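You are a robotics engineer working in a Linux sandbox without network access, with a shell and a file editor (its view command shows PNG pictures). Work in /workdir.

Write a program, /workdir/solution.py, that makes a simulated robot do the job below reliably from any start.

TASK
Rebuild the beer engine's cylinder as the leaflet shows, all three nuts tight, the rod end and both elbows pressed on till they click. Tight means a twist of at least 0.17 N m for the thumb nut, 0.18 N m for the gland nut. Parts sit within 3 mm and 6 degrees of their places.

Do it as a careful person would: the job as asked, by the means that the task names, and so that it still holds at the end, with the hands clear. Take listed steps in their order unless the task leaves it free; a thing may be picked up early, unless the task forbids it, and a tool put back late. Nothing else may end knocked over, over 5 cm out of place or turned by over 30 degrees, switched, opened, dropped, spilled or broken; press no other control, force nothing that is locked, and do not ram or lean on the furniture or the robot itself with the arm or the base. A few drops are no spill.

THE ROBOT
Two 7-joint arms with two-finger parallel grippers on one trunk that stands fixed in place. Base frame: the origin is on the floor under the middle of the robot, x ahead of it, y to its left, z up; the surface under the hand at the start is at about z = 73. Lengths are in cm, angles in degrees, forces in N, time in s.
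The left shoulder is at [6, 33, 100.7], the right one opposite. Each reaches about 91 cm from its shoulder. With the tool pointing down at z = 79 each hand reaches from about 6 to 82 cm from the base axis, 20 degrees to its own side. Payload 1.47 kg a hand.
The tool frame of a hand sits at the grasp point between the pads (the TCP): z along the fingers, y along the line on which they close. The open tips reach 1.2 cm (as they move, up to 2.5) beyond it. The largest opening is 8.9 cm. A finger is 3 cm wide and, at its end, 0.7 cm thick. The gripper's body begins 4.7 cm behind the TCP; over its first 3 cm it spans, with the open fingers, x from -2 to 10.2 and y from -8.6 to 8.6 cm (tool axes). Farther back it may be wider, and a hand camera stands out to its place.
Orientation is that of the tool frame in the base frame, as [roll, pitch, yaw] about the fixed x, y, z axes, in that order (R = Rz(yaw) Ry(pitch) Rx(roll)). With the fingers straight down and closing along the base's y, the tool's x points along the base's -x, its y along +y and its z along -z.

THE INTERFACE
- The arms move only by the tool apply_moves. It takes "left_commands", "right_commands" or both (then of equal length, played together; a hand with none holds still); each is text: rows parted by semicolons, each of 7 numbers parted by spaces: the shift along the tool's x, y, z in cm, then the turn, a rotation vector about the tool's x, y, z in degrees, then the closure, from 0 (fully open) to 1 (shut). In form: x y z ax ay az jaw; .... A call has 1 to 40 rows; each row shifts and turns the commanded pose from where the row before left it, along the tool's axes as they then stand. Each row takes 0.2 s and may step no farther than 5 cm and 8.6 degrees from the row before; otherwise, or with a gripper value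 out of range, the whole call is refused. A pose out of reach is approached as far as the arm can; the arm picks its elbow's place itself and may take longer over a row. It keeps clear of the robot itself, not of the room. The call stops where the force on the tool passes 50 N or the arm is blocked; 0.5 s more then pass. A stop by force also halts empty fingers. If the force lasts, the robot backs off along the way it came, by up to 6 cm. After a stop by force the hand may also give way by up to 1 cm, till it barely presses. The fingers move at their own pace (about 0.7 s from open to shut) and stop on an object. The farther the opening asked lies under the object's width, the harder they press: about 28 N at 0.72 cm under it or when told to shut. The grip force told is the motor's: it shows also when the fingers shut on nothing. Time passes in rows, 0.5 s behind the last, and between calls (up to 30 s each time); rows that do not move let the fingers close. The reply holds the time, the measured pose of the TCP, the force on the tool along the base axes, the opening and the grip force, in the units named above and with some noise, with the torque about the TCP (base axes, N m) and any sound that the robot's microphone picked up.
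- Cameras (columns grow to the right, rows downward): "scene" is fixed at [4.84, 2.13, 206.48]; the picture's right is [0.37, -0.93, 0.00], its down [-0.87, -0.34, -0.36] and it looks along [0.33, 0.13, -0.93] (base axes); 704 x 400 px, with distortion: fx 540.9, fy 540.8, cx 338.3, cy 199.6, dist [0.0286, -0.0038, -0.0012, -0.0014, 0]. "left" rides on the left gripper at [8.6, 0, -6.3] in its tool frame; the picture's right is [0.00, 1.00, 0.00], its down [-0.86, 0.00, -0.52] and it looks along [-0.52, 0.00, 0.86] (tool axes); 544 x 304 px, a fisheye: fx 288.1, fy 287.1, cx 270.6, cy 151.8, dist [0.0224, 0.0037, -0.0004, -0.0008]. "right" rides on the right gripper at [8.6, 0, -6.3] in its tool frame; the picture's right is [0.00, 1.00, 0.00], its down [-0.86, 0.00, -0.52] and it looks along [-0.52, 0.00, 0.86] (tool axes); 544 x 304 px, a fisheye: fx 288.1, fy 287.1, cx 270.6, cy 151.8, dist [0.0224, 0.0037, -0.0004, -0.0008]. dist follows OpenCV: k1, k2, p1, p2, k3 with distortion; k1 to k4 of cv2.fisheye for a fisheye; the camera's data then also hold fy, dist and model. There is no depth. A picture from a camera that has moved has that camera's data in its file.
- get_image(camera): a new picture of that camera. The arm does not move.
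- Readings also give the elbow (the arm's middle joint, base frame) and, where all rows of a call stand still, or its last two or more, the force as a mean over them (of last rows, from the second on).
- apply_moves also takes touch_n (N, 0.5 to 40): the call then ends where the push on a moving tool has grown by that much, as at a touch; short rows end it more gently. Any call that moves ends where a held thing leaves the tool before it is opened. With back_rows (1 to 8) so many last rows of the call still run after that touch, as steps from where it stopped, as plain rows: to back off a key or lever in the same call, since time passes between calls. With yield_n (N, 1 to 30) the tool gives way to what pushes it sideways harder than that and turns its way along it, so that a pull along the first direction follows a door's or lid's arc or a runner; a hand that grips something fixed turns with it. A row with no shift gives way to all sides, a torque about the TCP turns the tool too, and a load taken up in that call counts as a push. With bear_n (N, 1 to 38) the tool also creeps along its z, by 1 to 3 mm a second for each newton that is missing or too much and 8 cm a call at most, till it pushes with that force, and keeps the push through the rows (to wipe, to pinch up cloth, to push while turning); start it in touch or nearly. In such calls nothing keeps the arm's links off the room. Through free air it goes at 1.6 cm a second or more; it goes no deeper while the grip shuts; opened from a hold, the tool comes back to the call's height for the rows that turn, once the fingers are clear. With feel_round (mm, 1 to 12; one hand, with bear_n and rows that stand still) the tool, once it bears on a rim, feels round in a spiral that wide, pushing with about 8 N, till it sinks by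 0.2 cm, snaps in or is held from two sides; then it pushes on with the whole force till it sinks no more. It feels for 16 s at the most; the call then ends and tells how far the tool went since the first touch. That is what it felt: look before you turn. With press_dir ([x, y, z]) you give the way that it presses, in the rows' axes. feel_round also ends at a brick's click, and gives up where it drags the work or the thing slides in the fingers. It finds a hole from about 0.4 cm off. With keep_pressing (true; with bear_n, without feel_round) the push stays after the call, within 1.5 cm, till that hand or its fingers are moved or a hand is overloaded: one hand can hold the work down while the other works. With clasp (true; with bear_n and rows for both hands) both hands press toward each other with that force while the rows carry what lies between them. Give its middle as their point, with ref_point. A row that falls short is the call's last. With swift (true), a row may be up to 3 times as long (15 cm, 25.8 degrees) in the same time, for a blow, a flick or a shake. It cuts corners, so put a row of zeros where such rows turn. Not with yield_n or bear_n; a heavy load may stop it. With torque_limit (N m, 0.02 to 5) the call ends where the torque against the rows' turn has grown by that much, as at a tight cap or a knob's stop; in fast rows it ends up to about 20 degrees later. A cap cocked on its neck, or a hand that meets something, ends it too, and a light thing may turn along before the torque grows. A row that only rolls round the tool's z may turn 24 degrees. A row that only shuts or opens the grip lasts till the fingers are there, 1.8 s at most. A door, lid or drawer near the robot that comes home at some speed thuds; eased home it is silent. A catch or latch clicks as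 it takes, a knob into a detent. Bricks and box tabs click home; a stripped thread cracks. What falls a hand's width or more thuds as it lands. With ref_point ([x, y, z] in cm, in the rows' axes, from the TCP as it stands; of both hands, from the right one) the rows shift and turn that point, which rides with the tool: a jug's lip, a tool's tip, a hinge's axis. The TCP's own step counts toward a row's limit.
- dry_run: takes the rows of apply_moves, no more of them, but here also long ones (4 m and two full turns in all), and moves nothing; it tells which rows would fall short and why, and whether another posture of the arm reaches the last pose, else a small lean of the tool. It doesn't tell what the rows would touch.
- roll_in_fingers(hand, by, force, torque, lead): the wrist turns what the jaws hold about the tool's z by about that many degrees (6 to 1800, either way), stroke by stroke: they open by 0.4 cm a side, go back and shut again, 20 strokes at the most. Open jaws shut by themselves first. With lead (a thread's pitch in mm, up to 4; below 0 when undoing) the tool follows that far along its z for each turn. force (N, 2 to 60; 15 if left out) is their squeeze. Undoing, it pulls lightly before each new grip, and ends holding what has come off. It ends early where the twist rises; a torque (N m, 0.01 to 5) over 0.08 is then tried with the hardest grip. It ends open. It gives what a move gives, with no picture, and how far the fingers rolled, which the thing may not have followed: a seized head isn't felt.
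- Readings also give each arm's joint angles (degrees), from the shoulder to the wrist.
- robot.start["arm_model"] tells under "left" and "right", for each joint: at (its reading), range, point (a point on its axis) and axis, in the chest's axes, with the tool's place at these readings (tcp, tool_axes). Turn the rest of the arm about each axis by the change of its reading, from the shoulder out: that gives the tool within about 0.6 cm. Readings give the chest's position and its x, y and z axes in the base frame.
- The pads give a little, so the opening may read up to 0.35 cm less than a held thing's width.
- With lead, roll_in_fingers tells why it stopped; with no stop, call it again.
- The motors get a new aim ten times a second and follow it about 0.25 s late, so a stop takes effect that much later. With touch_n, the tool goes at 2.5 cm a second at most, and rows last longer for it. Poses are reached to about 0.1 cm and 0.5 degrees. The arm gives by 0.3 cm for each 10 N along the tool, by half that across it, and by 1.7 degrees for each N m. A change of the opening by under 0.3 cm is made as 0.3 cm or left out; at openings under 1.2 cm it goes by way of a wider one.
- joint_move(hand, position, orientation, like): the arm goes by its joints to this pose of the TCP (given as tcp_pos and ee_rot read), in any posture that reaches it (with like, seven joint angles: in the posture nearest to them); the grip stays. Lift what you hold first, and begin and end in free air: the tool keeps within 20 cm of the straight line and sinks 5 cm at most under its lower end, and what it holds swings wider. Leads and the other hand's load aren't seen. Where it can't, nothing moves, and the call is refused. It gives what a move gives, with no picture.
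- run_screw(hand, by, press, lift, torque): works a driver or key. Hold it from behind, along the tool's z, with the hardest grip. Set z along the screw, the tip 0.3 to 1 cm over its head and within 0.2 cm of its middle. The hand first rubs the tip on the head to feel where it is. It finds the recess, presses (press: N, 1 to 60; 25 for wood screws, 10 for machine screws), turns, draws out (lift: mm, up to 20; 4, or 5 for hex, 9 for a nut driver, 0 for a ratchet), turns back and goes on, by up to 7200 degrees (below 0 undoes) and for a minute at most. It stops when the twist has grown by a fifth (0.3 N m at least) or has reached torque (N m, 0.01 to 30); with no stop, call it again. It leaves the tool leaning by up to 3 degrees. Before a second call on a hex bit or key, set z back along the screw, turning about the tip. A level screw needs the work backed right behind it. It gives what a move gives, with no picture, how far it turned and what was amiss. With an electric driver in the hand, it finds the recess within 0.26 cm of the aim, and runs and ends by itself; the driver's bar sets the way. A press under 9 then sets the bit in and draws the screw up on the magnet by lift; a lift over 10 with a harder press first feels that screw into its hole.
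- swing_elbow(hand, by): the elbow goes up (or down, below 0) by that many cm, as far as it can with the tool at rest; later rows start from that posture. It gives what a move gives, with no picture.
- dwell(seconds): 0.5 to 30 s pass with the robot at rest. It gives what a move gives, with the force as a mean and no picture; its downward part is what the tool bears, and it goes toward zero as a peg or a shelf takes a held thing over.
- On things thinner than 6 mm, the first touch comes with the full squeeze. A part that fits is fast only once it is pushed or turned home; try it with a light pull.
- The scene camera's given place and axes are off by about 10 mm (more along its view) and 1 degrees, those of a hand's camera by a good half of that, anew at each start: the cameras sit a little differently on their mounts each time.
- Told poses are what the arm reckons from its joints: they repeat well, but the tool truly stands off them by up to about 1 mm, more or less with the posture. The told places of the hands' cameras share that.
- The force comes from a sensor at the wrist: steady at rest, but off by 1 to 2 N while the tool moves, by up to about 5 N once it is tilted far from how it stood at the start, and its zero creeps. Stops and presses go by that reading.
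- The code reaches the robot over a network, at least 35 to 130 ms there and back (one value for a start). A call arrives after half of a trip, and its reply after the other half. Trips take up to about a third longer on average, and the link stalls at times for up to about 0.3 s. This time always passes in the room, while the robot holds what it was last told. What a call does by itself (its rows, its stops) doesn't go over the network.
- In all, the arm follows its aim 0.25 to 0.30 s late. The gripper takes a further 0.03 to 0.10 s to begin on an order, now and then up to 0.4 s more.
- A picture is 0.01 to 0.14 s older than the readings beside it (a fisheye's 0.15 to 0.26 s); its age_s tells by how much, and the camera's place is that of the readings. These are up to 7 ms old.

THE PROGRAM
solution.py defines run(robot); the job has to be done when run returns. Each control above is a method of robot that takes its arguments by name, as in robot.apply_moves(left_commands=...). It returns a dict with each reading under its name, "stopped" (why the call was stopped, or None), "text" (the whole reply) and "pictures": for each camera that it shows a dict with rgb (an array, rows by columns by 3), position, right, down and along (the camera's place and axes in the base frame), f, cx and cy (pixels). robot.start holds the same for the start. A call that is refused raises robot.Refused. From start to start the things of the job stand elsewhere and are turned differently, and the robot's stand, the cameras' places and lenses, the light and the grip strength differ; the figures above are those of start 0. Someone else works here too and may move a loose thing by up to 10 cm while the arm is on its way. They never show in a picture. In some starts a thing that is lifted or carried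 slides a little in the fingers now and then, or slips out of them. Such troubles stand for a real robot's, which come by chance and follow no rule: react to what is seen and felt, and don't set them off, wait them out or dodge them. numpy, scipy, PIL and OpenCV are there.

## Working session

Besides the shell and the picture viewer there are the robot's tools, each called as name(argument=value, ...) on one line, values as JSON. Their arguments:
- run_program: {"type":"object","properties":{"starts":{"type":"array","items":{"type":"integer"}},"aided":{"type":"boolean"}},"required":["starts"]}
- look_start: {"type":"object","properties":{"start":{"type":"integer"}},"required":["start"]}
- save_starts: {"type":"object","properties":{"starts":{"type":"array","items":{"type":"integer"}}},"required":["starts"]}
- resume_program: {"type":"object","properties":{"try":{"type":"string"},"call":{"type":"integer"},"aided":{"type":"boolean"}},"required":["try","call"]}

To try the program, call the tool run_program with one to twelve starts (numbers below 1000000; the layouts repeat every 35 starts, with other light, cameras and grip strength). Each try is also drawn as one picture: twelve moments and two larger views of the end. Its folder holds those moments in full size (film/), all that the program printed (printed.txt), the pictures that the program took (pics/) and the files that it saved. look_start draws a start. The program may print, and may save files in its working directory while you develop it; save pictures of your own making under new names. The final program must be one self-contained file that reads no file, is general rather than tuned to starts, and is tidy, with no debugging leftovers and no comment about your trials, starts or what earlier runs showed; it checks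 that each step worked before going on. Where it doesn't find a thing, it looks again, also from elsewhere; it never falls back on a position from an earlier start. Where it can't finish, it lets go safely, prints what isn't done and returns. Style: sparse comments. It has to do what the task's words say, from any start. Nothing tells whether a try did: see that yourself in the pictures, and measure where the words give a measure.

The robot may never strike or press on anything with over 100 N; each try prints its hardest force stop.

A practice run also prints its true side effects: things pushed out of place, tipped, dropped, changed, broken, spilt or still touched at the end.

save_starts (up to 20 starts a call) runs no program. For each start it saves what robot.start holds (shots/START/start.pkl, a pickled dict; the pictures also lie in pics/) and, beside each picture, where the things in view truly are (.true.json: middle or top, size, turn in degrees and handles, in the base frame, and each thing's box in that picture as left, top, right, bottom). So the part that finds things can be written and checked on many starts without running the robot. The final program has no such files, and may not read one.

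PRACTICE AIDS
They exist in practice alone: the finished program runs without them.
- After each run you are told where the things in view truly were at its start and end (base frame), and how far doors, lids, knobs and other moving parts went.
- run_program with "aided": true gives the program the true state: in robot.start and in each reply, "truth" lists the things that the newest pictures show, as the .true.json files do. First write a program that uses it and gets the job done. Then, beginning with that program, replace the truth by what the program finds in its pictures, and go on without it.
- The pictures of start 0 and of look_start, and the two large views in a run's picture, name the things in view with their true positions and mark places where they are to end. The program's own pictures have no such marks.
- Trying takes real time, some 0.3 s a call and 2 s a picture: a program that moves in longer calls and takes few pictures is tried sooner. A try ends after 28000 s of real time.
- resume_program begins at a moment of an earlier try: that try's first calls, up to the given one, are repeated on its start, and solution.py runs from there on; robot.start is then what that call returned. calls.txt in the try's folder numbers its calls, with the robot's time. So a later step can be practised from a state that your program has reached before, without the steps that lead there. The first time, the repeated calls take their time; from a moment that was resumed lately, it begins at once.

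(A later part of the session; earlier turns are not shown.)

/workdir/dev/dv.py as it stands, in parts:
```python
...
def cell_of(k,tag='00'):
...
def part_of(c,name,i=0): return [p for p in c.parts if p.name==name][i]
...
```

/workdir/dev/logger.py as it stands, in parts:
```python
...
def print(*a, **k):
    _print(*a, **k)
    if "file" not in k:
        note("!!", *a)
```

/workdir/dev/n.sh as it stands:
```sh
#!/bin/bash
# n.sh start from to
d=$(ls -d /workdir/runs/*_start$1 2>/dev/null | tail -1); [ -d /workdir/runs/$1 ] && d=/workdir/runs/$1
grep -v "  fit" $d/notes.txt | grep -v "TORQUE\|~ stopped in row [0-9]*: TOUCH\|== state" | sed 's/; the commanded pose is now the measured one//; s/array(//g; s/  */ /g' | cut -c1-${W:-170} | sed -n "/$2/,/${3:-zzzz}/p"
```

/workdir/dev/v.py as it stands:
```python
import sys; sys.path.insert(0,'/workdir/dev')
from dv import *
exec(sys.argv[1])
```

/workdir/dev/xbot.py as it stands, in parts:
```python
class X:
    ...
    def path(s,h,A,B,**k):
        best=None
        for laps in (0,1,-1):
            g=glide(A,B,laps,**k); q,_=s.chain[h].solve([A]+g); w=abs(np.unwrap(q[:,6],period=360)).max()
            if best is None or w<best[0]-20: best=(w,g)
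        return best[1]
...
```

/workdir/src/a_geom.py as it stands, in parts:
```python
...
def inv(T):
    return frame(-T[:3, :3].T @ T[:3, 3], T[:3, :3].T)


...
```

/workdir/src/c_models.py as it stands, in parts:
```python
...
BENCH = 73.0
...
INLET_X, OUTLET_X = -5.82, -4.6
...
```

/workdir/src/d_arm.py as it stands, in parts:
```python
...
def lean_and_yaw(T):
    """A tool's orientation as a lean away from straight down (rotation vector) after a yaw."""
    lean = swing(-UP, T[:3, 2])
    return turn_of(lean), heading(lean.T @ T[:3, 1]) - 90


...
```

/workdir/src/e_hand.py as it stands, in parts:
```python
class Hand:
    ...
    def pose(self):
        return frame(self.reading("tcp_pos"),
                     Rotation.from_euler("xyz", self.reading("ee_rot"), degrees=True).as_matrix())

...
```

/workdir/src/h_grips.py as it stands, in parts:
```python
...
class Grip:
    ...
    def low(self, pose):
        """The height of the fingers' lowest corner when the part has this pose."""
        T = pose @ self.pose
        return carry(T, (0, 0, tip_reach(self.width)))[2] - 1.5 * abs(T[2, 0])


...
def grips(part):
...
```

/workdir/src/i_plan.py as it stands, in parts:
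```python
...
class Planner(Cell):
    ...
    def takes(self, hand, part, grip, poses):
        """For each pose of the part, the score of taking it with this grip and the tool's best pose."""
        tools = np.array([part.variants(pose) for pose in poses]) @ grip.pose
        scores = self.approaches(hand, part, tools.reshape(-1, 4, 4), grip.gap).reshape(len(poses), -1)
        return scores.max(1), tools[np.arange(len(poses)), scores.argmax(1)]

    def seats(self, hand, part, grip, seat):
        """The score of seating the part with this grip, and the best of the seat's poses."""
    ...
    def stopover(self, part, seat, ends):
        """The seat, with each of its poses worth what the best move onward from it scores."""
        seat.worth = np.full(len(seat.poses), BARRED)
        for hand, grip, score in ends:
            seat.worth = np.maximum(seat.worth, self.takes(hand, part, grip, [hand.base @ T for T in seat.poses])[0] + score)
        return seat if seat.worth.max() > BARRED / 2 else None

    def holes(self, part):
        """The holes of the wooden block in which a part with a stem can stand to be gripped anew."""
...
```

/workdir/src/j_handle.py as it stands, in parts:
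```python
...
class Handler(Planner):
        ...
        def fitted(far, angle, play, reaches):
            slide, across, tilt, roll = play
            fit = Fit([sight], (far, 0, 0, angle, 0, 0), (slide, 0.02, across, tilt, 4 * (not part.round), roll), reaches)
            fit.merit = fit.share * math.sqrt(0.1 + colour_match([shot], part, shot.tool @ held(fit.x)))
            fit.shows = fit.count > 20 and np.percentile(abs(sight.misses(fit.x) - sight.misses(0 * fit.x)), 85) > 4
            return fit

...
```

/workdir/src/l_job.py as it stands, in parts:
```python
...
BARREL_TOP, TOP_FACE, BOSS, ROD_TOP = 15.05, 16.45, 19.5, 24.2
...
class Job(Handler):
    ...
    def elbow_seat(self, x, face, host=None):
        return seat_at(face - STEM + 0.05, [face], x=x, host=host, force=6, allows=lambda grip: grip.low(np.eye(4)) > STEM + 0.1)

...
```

```bash
cd /workdir && ls runs/035_start1042/ | head -40; cat > /tmp/b.py <<'E'
import sys; sys.path.insert(0,'/workdir/dev')
from dv import *
c,S=cell_of(1042,'15'); p=part_of(c,'outlet elbow'); B=inv(c.base.pose)
print((B@p.pose).round(2))
seat=c.elbow_seat(OUTLET_X,TOP_FACE,c.fitted('top end'))
ends=c.ends(p,seat); print([(h.name,g.pitch,round(s,1)) for h,g,s in ends])
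st=c.stopover(p,c.holes(p),ends)
for g in grips(p):
    if g.width<2:
        T=p.pose@g.pose
        if T[2,2]<0:
            print(g.pitch, np.round(lean_and_yaw(T)), 'low %.2f'%(g.low(p.pose)-BENCH), [(round(c.takes(h,p,g,[p.pose])[0][0],1), round(c.seats(h,p,g,st)[0],1), round(c.seats(h,p,g,seat)[0],1)) for h in c.workers])
E
python3 /tmp/b.py
```

```text
calls.txt
film
film.png
fits.pkl
log00.pkl
log01.pkl
log02.pkl
log03.pkl
log04.pkl
notes.txt
pics
printed.txt
solution.py
state_01.pkl
state_02.pkl
state_03.pkl
state_04.pkl
state_05.pkl
state_06.pkl
state_07.pkl
state_08.pkl
state_09.pkl
state_10.pkl
state_11.pkl
state_12.pkl
state_13.pkl
state_14.pkl
state_15.pkl
[[ -0.25   0.93   0.27 -23.48]
 [ -0.07   0.26  -0.96  25.59]
 [ -0.96  -0.26   0.     0.87]
 [  0.     0.     0.     1.  ]]
[('left', 63, np.float64(-1.3)), ('left', 70, np.float64(-1.5)), ('right', 63, np.float64(-1.3)), ('right', 70, np.float64(-1.9)), ('left', 0, np.float64(1.0)), ('right', 0, np.float64(1.3)), ('left', 10, np.float64(0.6)), ('left', -10, np.float64(0.9)), ('right', -10, np.float64(0.9)), ('left', -20, np.float64(0.6)), ('right', -20, np.float64(0.6)), ('left', -30, np.float64(0.4)), ('right', -30, np.float64(0.4)), ('left', -34, np.float64(0.4)), ('right', -34, np.float64(0.3)), ('left', -38, np.float64(0.3)), ('right', -38, np.float64(0.3)), ('left', -42, np.float64(0.2)), ('right', -42, np.float64(0.2)), ('left', 0, np.float64(1.4)), ('right', 0, np.float64(1.4)), ('left', 10, np.float64(1.2)), ('right', 10, np.float64(1.2)), ('left', -10, np.float64(1.0)), ('left', 20, np.float64(0.9)), ('right', 20, np.float64(0.9)), ('left', 30, np.float64(0.6)), ('right', 30, np.float64(0.6)), ('left', 40, np.float64(0.4)), ('right', 40, np.float64(0.4)), ('left', 50, np.float64(0.2)), ('right',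 50, np.float64(0.2)), ('left', 60, np.float64(-0.9)), ('right', 60, np.float64(-0.1)), ('right', 66, np.float64(-0.5)), ('right', 72, np.float64(-0.9))]Traceback (most recent call last):
  File "/tmp/b.py", line 12, in <module>
    print(g.pitch, np.round(lean_and_yaw(T)), 'low %.2f'%(g.low(p.pose)-BENCH), [(round(c.takes(h,p,g,[p.pose])[0][0],1), round(c.seats(h,p,g,st)[0],1), round(c.seats(h,p,g,seat)[0],1)) for h in c.workers])
                   ~~~~~~~~^^^^^^^^^^^^^^^^^
    return _wrapfunc(a, 'round', decimals=decimals, out=out)
    return _wrapit(obj, method, *args, **kwds)
    conv = _array_converter(obj)
ValueError: setting an array element with a sequence. The requested array has an inhomogeneous shape after 1 dimensions. The detected shape was (2,) + inhomogeneous part.
```

```bash
cd /workdir && W=160 dev/n.sh 1043 "# upper_seal" "zzz" | head -60; echo; W=160 dev/n.sh 1038 "# gland" "# inlet" | head -30;  W=160 dev/n.sh 1038 "# rod_end" "zzz" | head -50
```

```text
[230] # upper_seal
[230] move barrel seal right p50 w0.6 s2.1 
[243] close True 0.44 26.4 err [-0.01 -0.1 0.08] tilt 2/0
[246] hold err [ 0.03 -0.06 0.02] tilt 2/0
[251] lower 0.49 [0.29 0.24 0.69] err [ 0.05 -0.06 0.16] tilt 3/0
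[254] seated barrel seal (0.4,-0.1,13.6-16.3 y-97 t20) saw ([-0.02, 0.02, 0.27]), 'tilt 1 yaw -0.0') merit 0.31 n 207
[271] press True -0.06:4 -0.07:7 -0.09:12 -0.10:16 -0.05:4 -0.04:3 
[276] seated barrel seal (1.0,-0.3,12.1-17.2 y-95 t40) saw None merit 0.17 n 225
[280] seated barrel seal (1.0,-0.3,12.1-17.2 y-95 t40) saw ([0.02, 0.74, 0.02]), 'tilt 40 yaw 89.3') merit 0.07 n 525
[280] trouble the barrel seal does not sit right
[280] !! upper_seal: the barrel seal does not sit right
[280] aside barrel seal None (1.0,-0.3,12.1-17.2 y-95 t40)
[280] no move
[280] trouble no grip for the barrel seal
[280] !! upper_seal: no grip for the barrel seal
[284] seated barrel seal (1.0,-0.3,12.1-17.2 y-95 t40) saw ([ 0.83, -0.21, -0.07]), 'tilt 39 yaw -20.3') merit 0.69 n 419
[284] aside barrel seal None (1.0,-0.3,12.1-17.2 y-95 t40)
[284] move barrel seal left p74 w5.9 s1.8 via [-3.8 26. 1.8]
[293] close True 5.89 26.9 err [-0.07 0.17 0.05] tilt 40/40
[295] ~ stopped in row 5: the force on the tool passed its limit at 62 N (the readings are from after the stop)
[295] trouble the left hand was stopped on its way: stopped in row 5 (left hand): the force on the tool passed its limit at 62 N (the readings are from after th
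[295] !! upper_seal: the left hand was stopped on its way: stopped in row 5 (left hand): the force on the tool passed its limit at 62 N (the readings are from a
[297] ~ stopped in row 20: the held thing left the tool
[303] seated barrel seal (-0.5,1.2,11.8-17.6 y-132 t39) saw ([-0.44, 1.13, 0.06]), 'tilt 39 yaw 113.1') merit 0.17 n 419
[303] aside barrel seal ('left', 'lean 34 w5.9 g6.4 c1.5 s4.5') (-0.5,1.2,11.8-17.6 y-132 t39)
[303] move barrel seal left p6 w5.9 s4.5 via [-4. 26. 0.]
[311] close True 5.8 21.9 err [-0.02 0.02 0.04] tilt 39/39
[313] ~ stopped in row 4: the held thing left the tool
[313] trouble the barrel seal has left the fingers
[313] !! upper_seal: the barrel seal has left the fingers
[320] seated barrel seal (0.2,1.2,11.9-17.3 y-130 t40) saw ([ 0.1 , 0.88, -0.22]), 'tilt 40 yaw 86.1') merit 0.17 n 439
[320] aside barrel seal ('left', 'lean 46 w5.9 g6.4 c1.4 s4.7') (0.2,1.2,11.9-17.3 y-130 t40)
[320] move barrel seal left p5 w5.9 s4.7 via [-4. 26. 0.]
[328] close True 5.89 24.1 err [ 0.01 -0.06 0.16] tilt 40/46
[329] trouble the barrel seal has left the fingers
[329] !! upper_seal: the barrel seal has left the fingers
[336] seated barrel seal (-0.2,1.3,11.7-17.6 y-132 t40) saw ([-0.21, 1.09, -0.03]), 'tilt 40 yaw 94.4') merit 0.16 n 433
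[336] aside barrel seal ('left', 'lean 45 w5.9 g6.4 c1.4 s4.8') (-0.2,1.3,11.7-17.6 y-132 t40)
[336] move barrel seal left p5 w5.9 s4.8 via [-4. 26. 0.]
[344] close True 5.8 22.5 err [-0.01 0.05 0.1 ] tilt 40/40
[346] ~ stopped in row 4: the held thing left the tool
[346] trouble the barrel seal has left the fingers
[346] !! upper_seal: the barrel seal has left the fingers
[346] !! NOT DONE upper_seal
[352] !! real 999 cpu 180

[586] # gland_nut
[586] move gland nut left p0 w3.4 s4.1 
[594] close True 3.51 27.3 err [-0.01 -0.02 -0.09] tilt 0/4
[596] ~ heard: thud | stopped in row 6: the held thing left the tool
[596] trouble the gland nut has left the fingers
[596] !! gland_nut: the gland nut has left the fingers
[615] sought [('gland nut', [-15.6, 19.7, 1. ]), 180, '(-15.7,19.7,0.0-2.0 y-18 t180)')] merit 0.84 n 224
[615] aside gland nut None (-15.7,19.7,0.0-2.0 y-18 t180)
[615] move gland nut right p130 w3.4 s10.5 via [ -7.1 -19.4 1.7]
[626] close True 3.41 24.3 err [-0.02 0.03 -0.11] tilt 180/176
[629] hold err [ 0.08 0.02 -0.03] tilt 86/90
[632] lower 0.49 [-0.06 0.43 0.57] err [ 0.09 -0.01 -0.04] tilt 86/90
[634] aside gland nut ('right', 'lean 40 w3.4 g4.5 c1.1 s7.0') (-6.0,-20.0,-0.7-4.2 y61 t90)
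[634] move gland nut right p50 w3.4 s7.0 via [ -6. -20. 0.]
[642] close True 3.41 24.5 err [ 0.03 0.03 -0.08] tilt 90/87
[645] hold err [-0.09 0.14 0.12] tilt 5/0
[649] lower 0.03 [0.23 0.16 0.49] err [-0.04 0.19 0.1 ] tilt 4/0
[651] move gland nut left p0 w3.4 s4.1 
[662] close True 3.41 25.1 err [ 0.03 0.05 -0.05] tilt 0/2
[665] hold err [-0.05 0.03 -0.05] tilt 2/0
[668] lower 0.06 [-0.42 -0.01 0.73] err [ 0.05 -0.01 -0.07] tilt 0/0
[674] press True 0.06:6 0.06:8 0.06:12 0.05:17 0.06:2 0.06:2 err [ 0.05 -0.01 -0.07] tilt 0/0
[682] wind False 454 twist 0.02 err [ 0.01 0.13 -0.01] tilt 0/0
[684] caught True
[697] strain 1112 0.38/0.25 (0.0,0.0,18.4-20.4 y172 t0)
[697] wind True 1112 twist 0.38 err [ 0.03 0.01 -0.02] tilt 0/0
[700] seated gland nut (0.0,0.0,18.4-20.4 y172 t0) saw ([-0.01, -0.05, 0.07]), 'tilt 2 yaw -0.0') merit 0.57 n 101
[700] # inlet_elbow
[865] # rod_end
[865] aside rod end ('left', 'lean 12 w3.7 g4.8 c0.6 s7.5') (11.8,0.8,-0.3-2.1 y-25 t97)
[865] move rod end left p97 w3.7 s7.5 via [ -6. -18.2 1.2]
[875] close True 3.69 21.8 err [-0.06 -0.05 -0.07] tilt 97/97
[876] ~ stopped in row 6: the held thing left the tool
[876] trouble the rod end has left the fingers
[876] !! rod_end: the rod end has left the fingers
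[903] sought [('rod end', [11.7, 0.3, 1. ]), 97, '(11.7,0.3,-0.6-2.5 y-103 t97)')] merit 0.44 n 299
[903] aside rod end ('left', 'lean 12 w3.7 g4.8 c0.6 s7.3') (11.7,0.3,-0.6-2.5 y-103 t97)
[903] move rod end left p97 w3.7 s7.3 via [ -5.1 -21.6 1.2]
[913] close True 3.69 21.4 err [-0.04 0.03 -0.07] tilt 95/97
[916] hold err [-0.04 -0.03 -0.06] tilt 95/97
[919] lower -0.00 [-0.63 0.7 2.54] err [-0.04 0.02 -0.07] tilt 95/97
[921] move rod end right p52 w1.9 s3.9 
[934] close True 1.87 22.5 err [ 0.03 0.02 -0.07] tilt 97/97
[936] ~ stopped in row 5: the held thing left the tool
[936] trouble the rod end has left the fingers
[936] !! rod_end: the rod end has left the fingers
[955] sought [('rod end', [ -2.7, -27.8, 1. ]), 97, '(-2.7,-27.9,-0.6-2.5 y27 t97)')] merit 0.32 n 292
[955] move rod end right p52 w1.9 s3.9 
[963] close True 1.85 21.5 err [-0. 0.16 -0.07] tilt 95/97
[966] hold err [-0.14 0.18 0.01] tilt 1/0
[970] lower 1.12 [ 0.12 -0.53 0.5 ] err [-0.14 0.15 -0.02] tilt 1/0
[979] press True 0.46:4 0.42:6 -0.00:5 -0.02:6 -0.03:8 -0.08:9 -0.12:11 -0.11:3 -0.11:1 err [-0.11 0.17 -0.04] tilt 1/0
[980] lower 0.55 [1.42 0.07 1.3 ] err [-0.12 0.16 -0.05] tilt 1/0
[981] hold err [-0.12 0.16 -0.03] tilt 1/0
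[984] ~ heard: snap
[986] press True 0.54:7 0.50:13 0.10:12 0.11:3 0.12:1 err [-0.14 0.14 0. ] tilt 1/0
[989] seated rod end (-0.1,0.1,23.1-26.7 y164 t1) saw ([-0.01, 0.01, 0.06]), 'tilt 1 yaw 0.0') merit 0.71 n 91
[989] !! all done
[990] !! real 2935 cpu 237
```

```bash
cd /workdir && grep -n "passed its limit" runs/035_start1038/notes.txt | cut -c1-200; sed -i 's/np.round(lean_and_yaw(T))/round(between(T[:3,2],-UP)), round(lean_and_yaw(T)[1])/; s/; print(\[(h.name,g.pitch.*$//' /tmp/b.py && python3 /tmp/b.py 2>&1 | sed 's/np.float64//g'; python3 dev/v.py "calls(1043,251,275,'right'); truths(1043,'barrel seal',245,280)"
```

```text
644:[242]   ~ stopped in row 3: the force on the tool passed its limit at 69 N (the readings are from after the stop); the commanded pose is now the measured one
[[ -0.25   0.93   0.27 -23.48]
 [ -0.07   0.26  -0.96  25.59]
 [ -0.96  -0.26   0.     0.87]
 [  0.     0.     0.     1.  ]]
0 90 -89 low -0.59 [((-99.0), (4.6), (1.0)), ((-99.0), (4.7), (1.3))]
-10 80 -87 low -1.13 [((-99.0), (4.7), (1.3)), ((-99.0), (4.7), (1.3))]
-20 71 -85 low -1.31 [((-99.0), (4.7), (1.2)), ((-99.0), (4.7), (1.2))]
-30 61 -83 low -1.14 [((-99.0), (4.7), (1.2)), ((-99.0), (4.7), (1.2))]
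-34 57 -82 low -1.06 [((-99.0), (4.7), (1.3)), ((-99.0), (4.7), (1.3))]
-38 53 -82 low -0.96 [((-99.0), (4.7), (1.3)), ((-99.0), (4.7), (1.3))]
-42 50 -81 low -0.86 [((-99.0), (4.7), (1.3)), ((-99.0), (4.7), (1.3))]
0 90 -269 low -0.59 [((-99.0), (4.7), (1.4)), ((-99.0), (4.8), (1.4))]
10 80 -267 low -1.13 [((-99.0), (4.7), (1.4)), ((-99.0), (4.7), (1.4))]
20 71 -265 low -1.31 [((-99.0), (4.6), (1.3)), ((-99.0), (4.7), (1.3))]
30 61 -263 low -1.14 [((-99.0), (4.6), (1.3)), ((-99.0), (4.6), (1.3))]
40 52 -261 low -0.91 [((-99.0), (4.6), (1.3)), ((-99.0), (4.6), (1.3))]
50 42 -260 low -0.62 [((-99.0), (4.6), (1.3)), ((-99.0), (4.6), (1.3))]
60 33 -258 low -0.15 [((-99.0), (4.4), (0.4)), ((-99.0), (4.6), (1.2))]
66 28 -257 low 0.04 [((-99.0), (4.4), (-99.0)), ((-99.0), (4.5), (1.0))]
72 23 -257 low 0.24 [((-99.0), (4.0), (-99.0)), ((-99.0), (4.4), (0.7))]
251 apply 37 {'touch_n': 3} [63.29  5.42 90.75] [179.9 -50.8  74.7] op 0.44 25.8 F [1.0, 0.3, 0.6] M [0.03, 0.05, 0.06] STOP
252 apply 1  [63.35  5.41 90.87] [179.8 -50.9  74.7] op 1.29 0.0 F [1.9, -0.6, 2.4] M [0.04, 0.05, 0.08] 
253 apply 16 {'touch_n': 6} [61.83  0.18 95.16] [-180.   -50.8   74.7] op 1.29 0.0 F [0.7, 0.2, -0.2] M [0.02, 0.07, 0.07] 
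254 pic right
255 apply 16  [ 30.12 -43.11 110.07] [-179.9    0.    70.2] op 1.29 0.1 F [0.1, -0.3, -0.1] M [0.06, 0.01, 0.0] 
256 joint 1 {'hand': 'right', 'position': [30.12, -43.11, 110.07], 'orientation': [-179.9, 0.0, 70.2], 'like': [-22.771914963415334, -41.437341609993, 0.0, 129.9636239387999, 0.0026018679529400354, 91.57302140270916, -92.9615139179737]} [ 30.12 -43.12 110.08] [-179.8    0.1   70.2] op 1.29 0.1 F [0.2, -0.3, -0.1] M [0.05, 0.02, -0.01] 
257 apply 3  [ 30.03 -43.   109.97] [-179.8    0.1   70.2] op 1.29 0.1 F [0.2, -0.2, 0.1] M [0.04, 0.03, 0.0] 
258 apply 1  [ 30.03 -43.   109.96] [-179.8    0.1   70.2] op 1.29 0.0 F [0.3, -0.3, 0.0] M [0.06, 0.05, 0.0] 
259 apply 1  [ 30.01 -42.98 109.98] [-179.8    0.1   70.2] op 1.29 0.0 F [0.2, -0.3, 0.0] M [0.05, 0.02, 0.0] 
260 joint 1 {'hand': 'left', 'position': [59.8, 3.11, 98.45], 'orientation': [180.0, 33.9, -104.9], 'like': [41.05977015574927, 43.21438178429962, 0.0, 55.648441989946946, -30.26703058023243, 96.60880119505184, -63.22753031424402]} [ 30.01 -42.97 109.97] [-179.8    0.1   70.2] op 1.29 0.1 F [0.1, -0.3, 0.0] M [0.05, 0.01, 0.0] 
261 apply 1  [ 30.01 -42.96 109.97] [-179.8    0.1   70.2] op 1.29 0.1 F [0.2, -0.3, -0.1] M [0.05, 0.02, 0.0] 
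262 pic left
263 apply 1  [ 30.01 -42.96 109.97] [-179.8    0.1   70.2] op 1.29 0.1 F [0.1, -0.3, 0.1] M [0.05, 0.02, 0.0] 
264 apply 1  [ 30.01 -42.96 109.97] [-179.8    0.1   70.2] op 1.29 0.0 F [0.1, -0.3, 0.0] M [0.05, 0.02, 0.01] 
265 apply 1 {'touch_n': 3} [ 30.01 -42.96 109.97] [-179.8    0.1   70.2] op 1.29 0.1 F [0.2, -0.2, -0.1] M [0.04, 0.02, 0.0] 
266 apply 1  [ 30.   -42.96 109.98] [-179.8    0.1   70.2] op 1.29 0.1 F [0.2, -0.2, 0.0] M [0.03, 0.03, 0.0] 
267 apply 1  [ 30.   -42.96 109.98] [-179.8    0.1   70.2] op 1.29 0.1 F [0.2, -0.2, -0.1] M [0.04, 0.03, 0.0] 
268 apply 1  [ 29.99 -42.96 109.98] [-179.8    0.1   70.2] op 1.29 0.0 F [0.2, -0.1, -0.1] M [0.03, 0.02, 0.0] 
269 apply 1  [ 29.98 -42.96 109.99] [-179.9    0.1   70.2] op 1.29 0.0 F [0.2, -0.3, -0.1] M [0.05, 0.02, 0.0] 
270 apply 1  [ 30.01 -42.96 109.98] [-179.8    0.1   70.2] op 1.29 0.0 F [0.2, -0.2, 0.0] M [0.04, 0.03, 0.0] 
271 apply 1  [ 30.01 -42.96 109.98] [-179.8    0.1   70.2] op 1.29 0.1 F [0.2, -0.2, -0.1] M [0.05, 0.03, 0.0] 
272 apply 1  [ 30.01 -42.96 109.97] [-179.8    0.1   70.2] op 1.29 0.0 F [0.3, -0.2, -0.1] M [0.04, 0.04, 0.0] 
273 apply 1  [ 30.01 -42.96 109.97] [-179.8    0.1   70.2] op 1.29 0.0 F [0.1, -0.2, -0.1] M [0.04, 0.02, 0.0] 
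274 apply 1  [ 30.01 -42.96 109.97] [-179.8    0.1   70.2] op 1.29 0.1 F [0.3, -0.2, -0.1] M [0.04, 0.04, 0.01] 
275 apply 1  [ 30.01 -42.96 109.97] [-179.8    0.1   70.2] op 1.29 0.1 F [0.3, -0.3, -0.1] M [0.06, 0.03, -0.01] 
245 apply_moves [([60.8, 6.9, 99.0], -92.0, 2), ([60.7, 7.1, 76.6], -15.0, 0)]
247 apply_moves [([60.9, 7.1, 98.0], -92.0, 2), ([60.7, 7.1, 76.6], -15.0, 0)]
249 apply_moves [([60.9, 7.1, 98.2], -92.0, 2), ([60.7, 7.1, 76.6], -15.0, 0)]
250 apply_moves [([60.9, 7.1, 98.1], -92.0, 2), ([60.7, 7.1, 76.6], -15.0, 0)]
251 apply_moves [([61.0, 7.0, 88.4], -93.0, 3), ([60.7, 7.1, 76.6], -15.0, 0)]
252 apply_moves [([60.9, 7.1, 88.0], -96.0, 18), ([60.7, 7.1, 76.6], -15.0, 0)]
253 apply_moves [([61.2, 6.9, 87.9], -97.0, 20), ([60.7, 7.1, 76.5], -15.0, 0)]
265 apply_moves [([61.8, 6.7, 87.6], -98.0, 40), ([60.7, 7.1, 76.5], -15.0, 0)]
270 apply_moves [([61.8, 6.7, 87.6], -98.0, 40), ([60.7, 7.1, 76.6], -15.0, 0)]
271 apply_moves [([61.7, 6.7, 87.6], -98.0, 43), ([60.7, 7.1, 76.6], -15.0, 0)]
273 apply_moves [([61.8, 6.7, 87.6], -95.0, 40), ([60.7, 7.1, 76.5], -15.0, 0)]
```

```bash
cd /workdir && python3 dev/v.py "show_pics(1043,[254,262,276,280])"; W=160 dev/n.sh 1038 "# upper_seal" "# top_end" | head -30; python3 dev/v.py "truths(1038,'barrel seal',225,275)" | cut -c1-100; sed -n '/barrel seal/,+4p' src/c_models.py | head -30
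```

```text
[209] # upper_seal
[209] move barrel seal left p50 w0.6 s2.1 
[219] close True 0.44 25.7 err [-0.01 -0.04 0.08] tilt 0/0
[222] hold err [0.06 0.05 0.02] tilt 0/1
[225] lower 0.61 [ 0.22 -0.27 0.5 ] err [0.02 0.03 0.07] tilt 1/0
[228] seated barrel seal (-0.1,0.0,14.8-15.7 y72 t2) saw ([-0.04, -0. , 0.42]), 'tilt 2 yaw -0.0') merit 0.88 n 203
[242] ~ stopped in row 3: the force on the tool passed its limit at 69 N (the readings are from after the stop)
[243] press True 0.54:8 0.49:15 0.48:23 0.47:25 0.46:29 0.46:32 0.45:35 0.02:2 0.65:0 
[248] seated barrel seal (-0.2,0.1,14.4-15.1 y73 t0) saw ([0.03, 0.04, 0.01]), 'tilt 1 yaw 0.0') merit 0.87 n 233
[248] # top_end
225 apply_moves [([55.7, 12.0, 76.5], -8.0, 0), ([55.8, 12.0, 88.4], 72.0, 1)]
226 apply_moves [([55.7, 12.0, 76.5], -8.0, 0), ([55.8, 12.0, 88.2], 72.0, 2)]
234 apply_moves [([55.7, 12.0, 76.6], -8.0, 0), ([55.8, 12.0, 88.2], 72.0, 2)]
235 apply_moves [([55.7, 12.0, 76.5], -8.0, 0), ([55.8, 12.0, 88.2], 72.0, 2)]
242 apply_moves [([55.7, 12.0, 76.5], -8.0, 0), ([55.8, 12.1, 87.8], 72.0, 0)]
243 apply_moves [([55.7, 12.0, 76.5], -8.0, 0), ([55.7, 12.1, 87.7], 73.0, 0)]
267 apply_moves [([55.7, 12.0, 76.5], -8.0, 0), ([55.7, 12.1, 87.7], 72.0, 0)]
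268 apply_moves [([55.7, 12.0, 76.6], -8.0, 0), ([55.7, 12.1, 87.8], 72.0, 0)]
270 apply_moves [([55.7, 12.0, 76.6], -8.0, 0), ([55.7, 12.1, 87.7], 72.0, 0)]
271 apply_moves [([55.7, 12.0, 76.6], -8.0, 0), ([55.7, 12.0, 87.7], 72.0, 0)]
272 apply_moves [([55.7, 12.0, 76.6], -8.0, 0), ([55.7, 12.1, 87.8], 72.0, 0)]
273 apply_moves [([55.7, 12.0, 76.6], -8.0, 0), ([55.6, 12.1, 87.8], 72.0, 0)]
274 apply_moves [([55.7, 12.0, 76.6], -8.0, 0), ([55.7, 12.1, 87.8], 72.0, 0)]
275 apply_moves [([55.7, 12.0, 76.6], -8.0, 0), ([55.7, 12.1, 87.7], 72.0, 0)]
    "barrel seal": tube(0.62, 2.94, 2.48),
    "inlet valve": [Lathe([(0, 0.42), (1.35, 0.42), (1.36, 0.95), (1.55, 1.15), (1.65, 1.12), (1.66, 0.71),
                           (2.75, 0.71), (2.86, 0.6)], rims=[(0, 0.42), (1.55, 1.15), (2.8, 0.68)])],
    "barrel": [Lathe([(0, 2.42), (0.6, 2.42), (0.61, 2.69), (11.08, 2.69), (11.09, 2.42), (BARREL_TALL, 2.42)],
                     [(0, 2.2), (BARREL_TALL, 2.2)])],
        even = self.name in ("barrel seal", "barrel", "piston flap", "rod seal")
        if even:
            self.pose = self.pose @ shift(z=2 * self.middle[2]) @ spin(y=180)
        return even
```

View /tmp/m.png

```text
The path /tmp/m.png does not exist. Please provide a valid path.
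```

```bash
cd /workdir && grep -n "def show_pics" -A14 dev/dv.py; grep -n "def tile" -A10 dev/dv.py; ls /tmp/*.png
```

```text
107:def show_pics(k,calls=None,lo=0,hi=10**9,f=0.85):
108-    log=load_log(k); b,_=pickle.load(open(rundir(k)+'/fits.pkl','rb')); ims=[];labs=[]
109-    for i,(n,kw,r) in enumerate(log):
110-        if n=='get_image' and (i+b in calls if calls else lo<=i+b<=hi):
111-            im=(255*(list(r['pictures'].values())[0]['rgb'][...,::-1]/255.)**0.75).astype(np.uint8)
112-            im=cv2.resize(im,None,fx=f,fy=f,interpolation=cv2.INTER_CUBIC)
113-            ims.append(im if kw['camera']=='scene' else im[::-1,::-1]); labs.append(i+b)
114-    tile(ims,labels=labs)
115-def truths(k,name,lo=0,hi=10**9):
116-    log=load_log(k); b,_=pickle.load(open(rundir(k)+'/fits.pkl','rb')); last=None
117-    for i,(n,kw,r) in enumerate(log):
118-        if isinstance(r,dict) and lo<=i+b<=hi:
119-            t=[(t['centre'],t['yaw'],t['tilt']) for t in r.get('truth') or [] if t['name'].endswith(name)]
120-            if t and t!=last: print(i+b,n,t); last=t
121-def calls(k,lo,hi,h='left'):
24:def tile(ims,width=1900,out='/tmp/m.png',labels=None):
25-    rows=[[]];w=0
26-    for i,im in enumerate(ims):
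27-        im=np.ascontiguousarray(im)
28-        if labels: cv2.putText(im,str(labels[i]),(3,13),0,0.45,(0,0,0),3);cv2.putText(im,str(labels[i]),(3,13),0,0.45,(0,255,255),1)
29-        if w+im.shape[1]>width and rows[-1]: rows.append([]);w=0
30-        rows[-1].append(im);w+=im.shape[1]
31-    R=[]
32-    for r in rows:
33-        h=max(i.shape[0] for i in r); R.append(np.hstack([np.pad(i,((0,h-i.shape[0]),(0,2),(0,0))) for i in r]))
34-    W=max(r.shape[1] for r in R)
/tmp/a.png
/tmp/l0.png
/tmp/l1.png
/tmp/l2.png
/tmp/m1.png
```

```bash
cd /workdir && sed -n 34,37p dev/dv.py; cat dev/v.py; python3 dev/v.py "show_pics(1043,[254,262,276,280])"; ls -la /tmp/m*.png
```

```text
    W=max(r.shape[1] for r in R)
    cv2.imwrite(out,np.vstack([np.pad(r,((0,2),(0,W-r.shape[1]),(0,0))) for r in R]))
def measure(items,x0,spread,names,reaches=(5,4,3,2,2,1.5,1.5,1.5)):
    """items: (shot, solids(x), relative(x)); dimensions are parameters too."""
import sys; sys.path.insert(0,'/workdir/dev')
from dv import *
exec(sys.argv[1])
-rw-r--r-- 1 agent agent  759802 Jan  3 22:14 /tmp/m.png
-rw-r--r-- 1 agent agent 4403471 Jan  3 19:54 /tmp/m1.png
```

View /tmp/m.png

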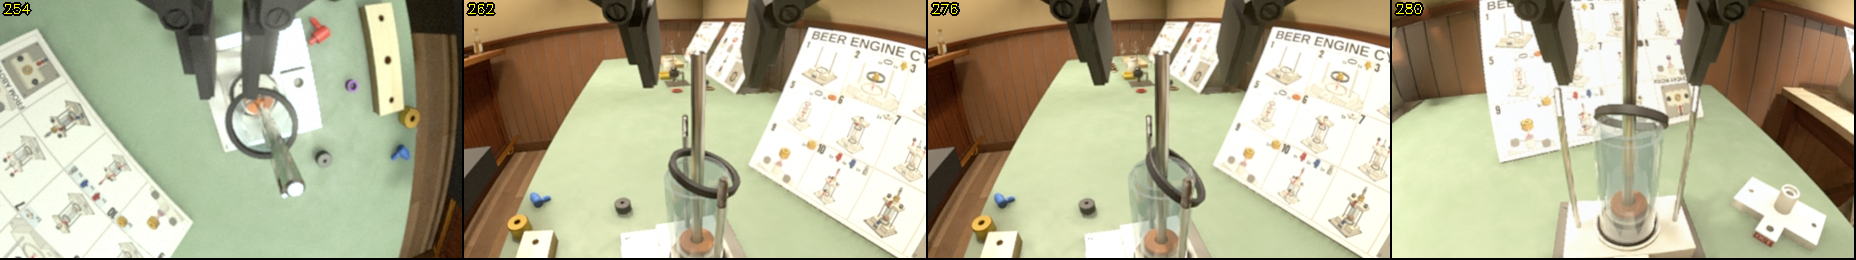

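```bash
cd /workdir && python3 dev/v.py "calls(1043,292,297,'left'); calls(1043,310,313,'left'); calls(1043,327,329,'left'); calls(1043,343,346,'left'); truths(1043,'barrel seal',290,346); show_pics(1043,[290,308,325,341])" | cut -c1-150 | sed 's/, (\[60.7, 7.1, 76.[0-9]*\], -1[0-9].0, 0)//'; cat src/e_hand.py | sed -n '/def holds/,/def relax/p' | head -60
```

```text
292 apply 13 {'touch_n': 4} [61.69  7.92 88.89] [-145.5   39.7  145. ] op 6.44 0.0 F [-1.2, 0.1, -0.2] M [-0.05, -0.09, 0.14] 
293 apply 1  [61.67  7.92 88.93] [-145.6   39.7  145.5] op 5.89 26.9 F [-2.1, 0.0, 2.4] M [-0.03, -0.09, 0.15] 
294 apply 8  [61.71  7.96 91.86] [-145.6   39.7  145.5] op 5.89 26.8 F [-1.4, 0.0, -0.3] M [-0.05, -0.1, 0.15] 
295 apply 25  [58.89 10.87 91.26] [-160.1   45.7  118.5] op 5.75 19.8 F [2.6, -3.1, -3.1] M [-0.16, -0.08, 0.02] STOP
296 apply 3  [58.86 10.86 91.27] [-160.    45.7  118.6] op 5.84 19.0 F [1.0, -2.4, -2.1] M [-0.12, -0.11, 0.08] 
297 apply 24 {'touch_n': 25} [ 58.86  11.   100.56] [-160.1   45.6  118.9] op 4.92 0.0 F [-1.5, 0.2, -0.1] M [-0.05, -0.12, 0.17] STOP
310 apply 14 {'touch_n': 4} [60.    9.4  89.21] [155.   23.3  63.1] op 6.44 0.1 F [-1.2, -0.1, -0.5] M [-0.02, -0.15, 0.11] 
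311 apply 1  [60.    9.4  89.22] [155.   23.3  63.1] op 5.8 21.9 F [-1.1, -0.1, -0.5] M [-0.04, -0.13, 0.1] 
312 apply 8  [60.01  9.41 92.27] [155.   23.3  63.1] op 5.8 22.3 F [-1.2, -0.2, -0.4] M [-0.02, -0.14, 0.1] 
313 apply 21  [59.5  12.7  98.96] [155.3  15.7  55.4] op 4.97 0.0 F [-1.2, 0.1, -0.8] M [-0.05, -0.16, 0.09] STOP
327 apply 13 {'touch_n': 4} [61.3   9.72 88.67] [-157.7   46.8  108.2] op 6.44 0.1 F [-1.5, 0.5, 0.2] M [-0.04, -0.12, 0.19] 
328 apply 1  [61.29  9.74 88.72] [-157.6   46.8  108.3] op 5.89 24.1 F [-2.3, 0.8, 1.3] M [-0.06, -0.08, 0.17] 
329 apply 8  [61.26  9.76 91.71] [-157.7   46.8  108.2] op 5.36 9.6 F [-1.5, 0.5, -0.2] M [-0.07, -0.11, 0.18] 
343 apply 13 {'touch_n': 4} [60.34  9.61 88.98] [152.6  36.7  55.3] op 6.39 0.1 F [-1.4, 0.2, -0.1] M [-0.04, -0.13, 0.15] 
344 apply 1  [60.35  9.62 89.01] [152.5  36.7  55.3] op 5.8 22.5 F [-1.3, 0.1, 0.0] M [-0.04, -0.14, 0.16] 
345 apply 8  [60.39  9.59 91.97] [152.5  36.7  55.3] op 5.8 22.1 F [-1.4, 0.3, -0.4] M [-0.07, -0.13, 0.14] 
346 apply 22  [59.93 12.61 99.04] [153.4  29.1  49.2] op 4.92 0.0 F [-1.3, 0.0, -0.3] M [-0.02, -0.14, 0.12] STOP
290 get_image [([61.8, 6.7, 87.6], -95.0, 40)]
293 apply_moves [([61.8, 6.6, 87.7], -96.0, 40)]
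294 apply_moves [([61.8, 6.7, 90.6], -96.0, 40)]
295 apply_moves [([58.9, 9.4, 89.7], -110.0, 25)]
296 apply_moves [([58.8, 9.4, 89.7], -110.0, 25)]
297 apply_moves [([58.3, 9.0, 90.2], -96.0, 35)]
298 apply_moves [([60.3, 8.2, 87.7], -132.0, 39)]
312 apply_moves [([60.3, 8.2, 90.8], -132.0, 39)]
313 apply_moves [([61.0, 8.2, 87.7], -130.0, 40)]
314 apply_moves [([61.0, 8.2, 87.6], -130.0, 40)]
328 apply_moves [([61.0, 8.2, 87.6], -129.0, 40)]
329 apply_moves [([61.0, 8.2, 90.4], -130.0, 39)]
331 apply_moves [([60.6, 8.3, 87.6], -132.0, 39)]
332 apply_moves [([60.6, 8.3, 87.6], -132.0, 40)]
344 apply_moves [([60.5, 8.3, 87.7], -133.0, 40)]
345 apply_moves [([60.5, 8.2, 90.6], -133.0, 40)]
346 apply_moves [([61.8, 7.8, 87.7], -117.0, 37)]
    def holds(self):
        return self.opening > self.clasp - 0.3 and self.reading("grasp_force") > 1

    def check_hold(self):
        if self.held and not self.holds():
            raise Trouble(f"the {self.held.name} has left the fingers")

    # ---- planning

    def clearance(self, poses, opening, balls, postures=None, load=None, fingers=True):
        """For each pose, how far hand, arm and load (balls in the tool's axes) keep from the balls and the floor."""
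        poses = np.array(poses).reshape(-1, 4, 4)
        corners = hand_corners(opening)
        room = ((poses[:, 2, :3] @ corners[:, :3].T + poses[:, 2, 3:]) - corners[:, 3]).min(1) - self.cell.floor
        for i, T in enumerate(poses):
            P = carry(inv(T), balls[:, :3])
            near = (np.hypot(P[:, 0], P[:, 1]) < 14 + balls[:, 3]) & (abs(P[:, 2] + 13) < 19 + balls[:, 3])
            if near.any():
                d = body_depth(P[near], opening)
                if fingers:
                    d = np.minimum(d, finger_depth(P[near], opening))
                room[i] = min(room[i], (d - balls[near, 3]).min())
            if load is not None:
                near = ((P > load[:, :3].min(0) - 3) & (P < load[:, :3].max(0) + 3)).all(1)
                if near.any():
                    d = cdist(P[near], load[:, :3]) - balls[near, 3:] - load[:, 3]
                    room[i] = min(room[i], d.min() - 0.15)
        tall = balls[(balls[:, 2] > BENCH + 8) & ((np.arange(len(balls)) % 2 == 0) | (balls[:, 3] > 1))]
        if postures is not None:
            _, points, axes = self.chain.forward(postures)
            for a, b, radius in self.links(poses, points, axes):
                room = np.min([room, np.minimum(a[:, 2], b[:, 2]) - radius - BENCH, self.cell.from_wall(a) - radius], axis=0)
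                if len(tall):
                    d = rod_depth(tall[None, :, :3], a[:, None], b[:, None], radius) - tall[:, 3]
                    room = np.minimum(room, d.min(1))
        return np.minimum(room, 3.0)

    @staticmethod
    def links(poses, points, axes):
        wrist, elbow = points[:, 5], points[:, 3]
        return [(carry_all(poses, (0, 0, -24.7)), wrist, 4.8),
                (wrist - 3 * axes[:, 5], wrist + 3 * axes[:, 5], 5.5),
                (wrist, wrist + 0.3 * (elbow - wrist), 7.0),
                (wrist + 0.3 * (elbow - wrist), elbow, 8.5)]

    def column(self):
        """Balls round this arm's shoulder and what carries it."""
        return np.array([(*(self.chain.shoulder + z * UP), 11.0) for z in (4, -3, -10, -17, -24)])

    def bulk(self):
        """Balls round this hand and arm, for the other hand to keep clear of."""
        T, points, axes = self.chain.forward(self.reading("joint angles")[None])
        balls = [(*carry(T[0], p), 7.5) for p in ((0, 0, -3), (5, 0, -8), (0, 0, -12), (0, 0, -20))]
        for a, b, radius in self.links(T, points, axes) + [(points[:, 0], points[:, 3], 9.0)]:
            balls += [(*(a[0] + t * (b[0] - a[0])), radius) for t in (0, 0.33, 0.67, 1)]
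        return np.vstack([balls, self.column()])

    def obstacles(self):
        return np.vstack([self.cell.balls([self.held]), self.other.bulk()])
```

```bash
cd /workdir && for d in runs/033_* runs/034_* runs/035_*; do echo -n "$(basename $d) "; W=200 dev/n.sh $(basename $d) "# upper_seal" "# top_end" | grep -E "move|lower|seated|press" | head -5 | sed -E 's/^\[[0-9]+\] //; s/barrel seal //; s/ saw.*merit/ m/; s/ n [0-9]+//; s/ y-?[0-9]+//; s/w[0-9.]+ s[0-9.]+//; s/\[[^]]*\] err//; s/ tilt.*//; s/seated//; s/move //' | awk '{ if ($1=="press") {m=0; for(i=3;i<=NF;i++){split($i,a,":"); if(a[2]+0>m)m=a[2]+0}; printf "| P%s max%d ", $3, m} else printf "%s ", $0}'; echo; done | cut -c1-190
```

```text
033_start10 right p50   lower 0.79  [-0.03 0.11 -0.08]  (-0.0,-0.0,14.4-15.1 t0) m 0.78 | P0.03:5 max18  (-0.0,-0.0,14.4-15.1 t0) m 0.86 
033_start14 left p50   lower 0.68  [-0.04 -0.07 -0.01]  (0.0,-0.1,14.7-15.7 t3) m 0.85 | P0.39:4 max26  (0.0,-0.1,14.4-15.1 t0) m 0.93 
033_start15 right p50   lower 0.93  [ 0.06 -0.05 -0.14]  (0.0,0.1,14.7-15.9 t4) m 0.53 | P0.46:6 max24  (-0.1,0.2,14.4-15.1 t0) m 0.48 
033_start2 right p50   lower 0.57  [ 0.01 -0. 0.05]  (0.0,0.3,14.8-15.7 t2) m 0.30 | P0.47:8 max24  (0.0,0.1,14.4-15.1 t0) m 0.73 
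033_start21 
033_start22 right p50   lower 0.64  [-0.01 0.02 -0.04]  (-0.1,0.0,14.3-15.0 t0) m 0.87 | P-0.02:4 max16  (-0.1,0.0,14.3-15.0 t0) m 0.84 
033_start24 right p50   lower 0.74  [-0. -0.03 -0.16]  (0.0,-0.0,14.4-15.1 t0) m 0.79 | P0.04:6 max15  (0.1,-0.0,14.4-15.1 t0) m 0.87 
033_start3 right p50   lower 0.76  [ 0.07 0.04 -0.08]  (0.0,0.1,14.7-15.6 t1) m 0.90 | P0.26:5 max25  (0.0,0.1,14.4-15.1 t0) m 0.90 
033_start30 right p50   lower 0.75  [ 0.01 -0.14 -0.12]  (-0.0,0.0,14.9-15.7 t1) m 0.83 | P0.42:6 max21  (-0.0,0.0,14.4-15.1 t0) m 0.92 
033_start4 left p50   lower 0.75  [-0.04 0.01 0. ]  (0.1,-0.1,14.7-15.6 t2) m 0.86 | P0.35:5 max22  (0.2,0.0,14.4-15.1 t0) m 0.89 
033_start6 right p50   lower 0.56  [-0.02 -0.12 0. ]  (-0.0,-0.1,14.9-15.7 t1) m 0.89 | P0.59:7 max23  (-0.0,-0.1,14.4-15.1 t0) m 0.72 
033_start9 right p50   lower 0.88  [ 0.01 0.01 -0.12]  (0.0,0.1,14.6-15.8 t3) m 0.88 | P0.54:5 max23  (-0.2,0.1,14.6-15.8 t4) m 0.20 
034_start11 right p50   lower 0.54  [-0.01 -0. -0.01]  (0.1,0.0,14.8-15.7 t1) m 0.86 | P0.46:5 max18  (0.1,0.0,14.4-15.3 t2) m 0.87 
034_start13 right p50   lower 0.74  [ 0.04 0.01 -0.11]  (-0.2,0.1,14.7-15.7 t2) m 0.78 | P0.36:5 max21  (-0.1,0.1,14.4-15.1 t0) m 0.93 
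034_start14 left p50   lower 0.69  [-0.03 -0.1 -0.12]  (0.0,-0.1,14.7-15.7 t3) m 0.84 | P0.39:6 max29  (0.0,-0.1,14.4-15.2 t0) m 0.89 
034_start16 left p50   lower 0.71  [-0.07 -0.02 -0.09]  (-0.0,-0.1,14.7-16.0 t4) m 0.56 | P0.64:6 max40  (0.1,-0.1,14.3-16.3 t9) m 0.29 
034_start17 left p50   left p50   lower 0.59  [ 0.06 0.04 -0.02]  (-0.0,-0.0,14.9-15.7 t1) m 0.89 | P0.60:6 max27 
034_start18 left p50   lower 0.88  [ 0.04 -0.12 -0.28]  (0.0,-0.1,14.4-15.1 t0) m 0.82 | P0.10:7 max15  (0.0,-0.1,14.4-15.1 t0) m 0.82 
034_start19 right p50   lower 0.87  [-0.06 0.16 -0.07]  (-0.0,0.1,14.6-15.7 t3) m 0.78 | P0.44:5 max27  (-0.0,-0.0,14.4-15.1 t0) m 0.84 
034_start21 right p50   lower 0.38  [ 0.02 -0.05 0.22]  (-0.0,-0.0,14.4-15.1 t0) m 0.75 | P-0.04:4 max17  (-0.0,0.1,14.4-15.1 t0) m 0.91 
034_start22 right p50   lower 0.73  [ 0.04 0.06 -0.14]  (0.1,0.1,14.4-15.1 t0) m 0.87 | P0.05:5 max17  (0.1,0.1,14.4-15.1 t0) m 0.81 
034_start5 right p50   lower 0.94  [ 0.03 0.01 -0.2 ]  (-0.1,0.1,14.8-15.7 t1) m 0.88 | P0.46:5 max21  (-0.0,0.1,14.4-15.1 t0) m 0.92 
034_start6 right p50   lower 0.58  [-0.06 -0.05 -0.01]  (0.1,-0.0,14.9-15.7 t1) m 0.87 | P0.58:5 max38  (0.1,-0.0,14.4-15.1 t0) m 0.91 
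034_start7 left p50   lower 0.87  [ 0.05 0. -0.09]  (-0.0,0.0,14.4-15.1 t0) m 0.84 | P0.06:4 max15  (-0.1,0.0,14.4-15.1 t0) m 0.88 
035_start1015 right p50   lower 0.86  [-0.02 0.01 -0.07]  (0.1,0.1,14.8-15.8 t2) m 0.87 | P0.51:5 max22  (-0.0,0.1,14.4-15.1 t0) m 0.92 
035_start1016 left p50   lower 0.54  [-0.04 -0. -0. ]  (-0.2,0.1,14.9-15.7 t1) m 0.82 | P0.42:5 max25  (-0.1,0.1,14.4-15.1 t0) m 0.77 
035_start1017 right p50   lower 0.64  [-0.14 0.01 0. ]  (-0.0,-0.0,14.7-15.8 t3) m 0.91 | P0.43:7 max17  (-0.1,-0.1,14.4-15.1 t0) m 0.75 
035_start1027 right p50   lower 0.49  [-0.08 0.07 0.1 ]  (-0.0,0.0,14.4-15.8 t5) m 0.88 | P0.36:5 max20  (-0.1,0.1,14.4-15.1 t0) m 0.76 
035_start1030 right p50   lower 0.83  [-0.01 -0.02 -0.14]  (-0.0,0.1,14.9-15.7 t1) m 0.89 | P0.52:5 max24  (-0.0,0.1,14.4-15.1 t0) m 0.92 
035_start1035 left p50   lower 0.93  [ 0.14 0.07 -0.19]  (-0.1,0.0,14.4-15.1 t0) m 0.78 | P0.04:6 max17  (-0.1,0.0,14.4-15.1 t0) m 0.84 
035_start1037 right p50   lower 0.84  [ 0.1 -0.01 -0.1 ]  (0.1,0.1,14.4-15.1 t0) m 0.85 | P0.00:4 max16  (0.0,0.1,14.4-15.1 t0) m 0.90 
035_start1038 left p50   lower 0.61  [0.02 0.03 0.07]  (-0.1,0.0,14.8-15.7 t2) m 0.88 | P0.54:8 max35  (-0.2,0.1,14.4-15.1 t0) m 0.87 
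035_start1040 right p50   lower 0.87  [-0.07 -0.01 -0.11]  (-0.2,-0.0,14.4-15.1 t0) m 0.85 | P0.04:5 max18  (-0.2,0.1,14.4-15.1 t0) m 0.70 
035_start1042 right p50   lower 0.68  [-0.06 -0.02 -0.09]  (-0.1,0.0,14.9-15.7 t1) m 0.84 | P0.53:6 max22  (-0.1,0.0,14.4-15.1 t0) m 0.84 
035_start1043 right p50   lower 0.49  [ 0.05 -0.06 0.16]  (0.4,-0.1,13.6-16.3 t20) m 0.31 | P-0.06:4 max16  (1.0,-0.3,12.1-17.2 t40) m 0.17 
035_start1044 right p50   lower 0.51  [0.02 0.04 0.07]  (-0.0,0.1,14.9-15.7 t1) m 0.87 | P0.52:7 max23  (-0.0,0.2,14.4-15.1 t0) m 0.91 
```

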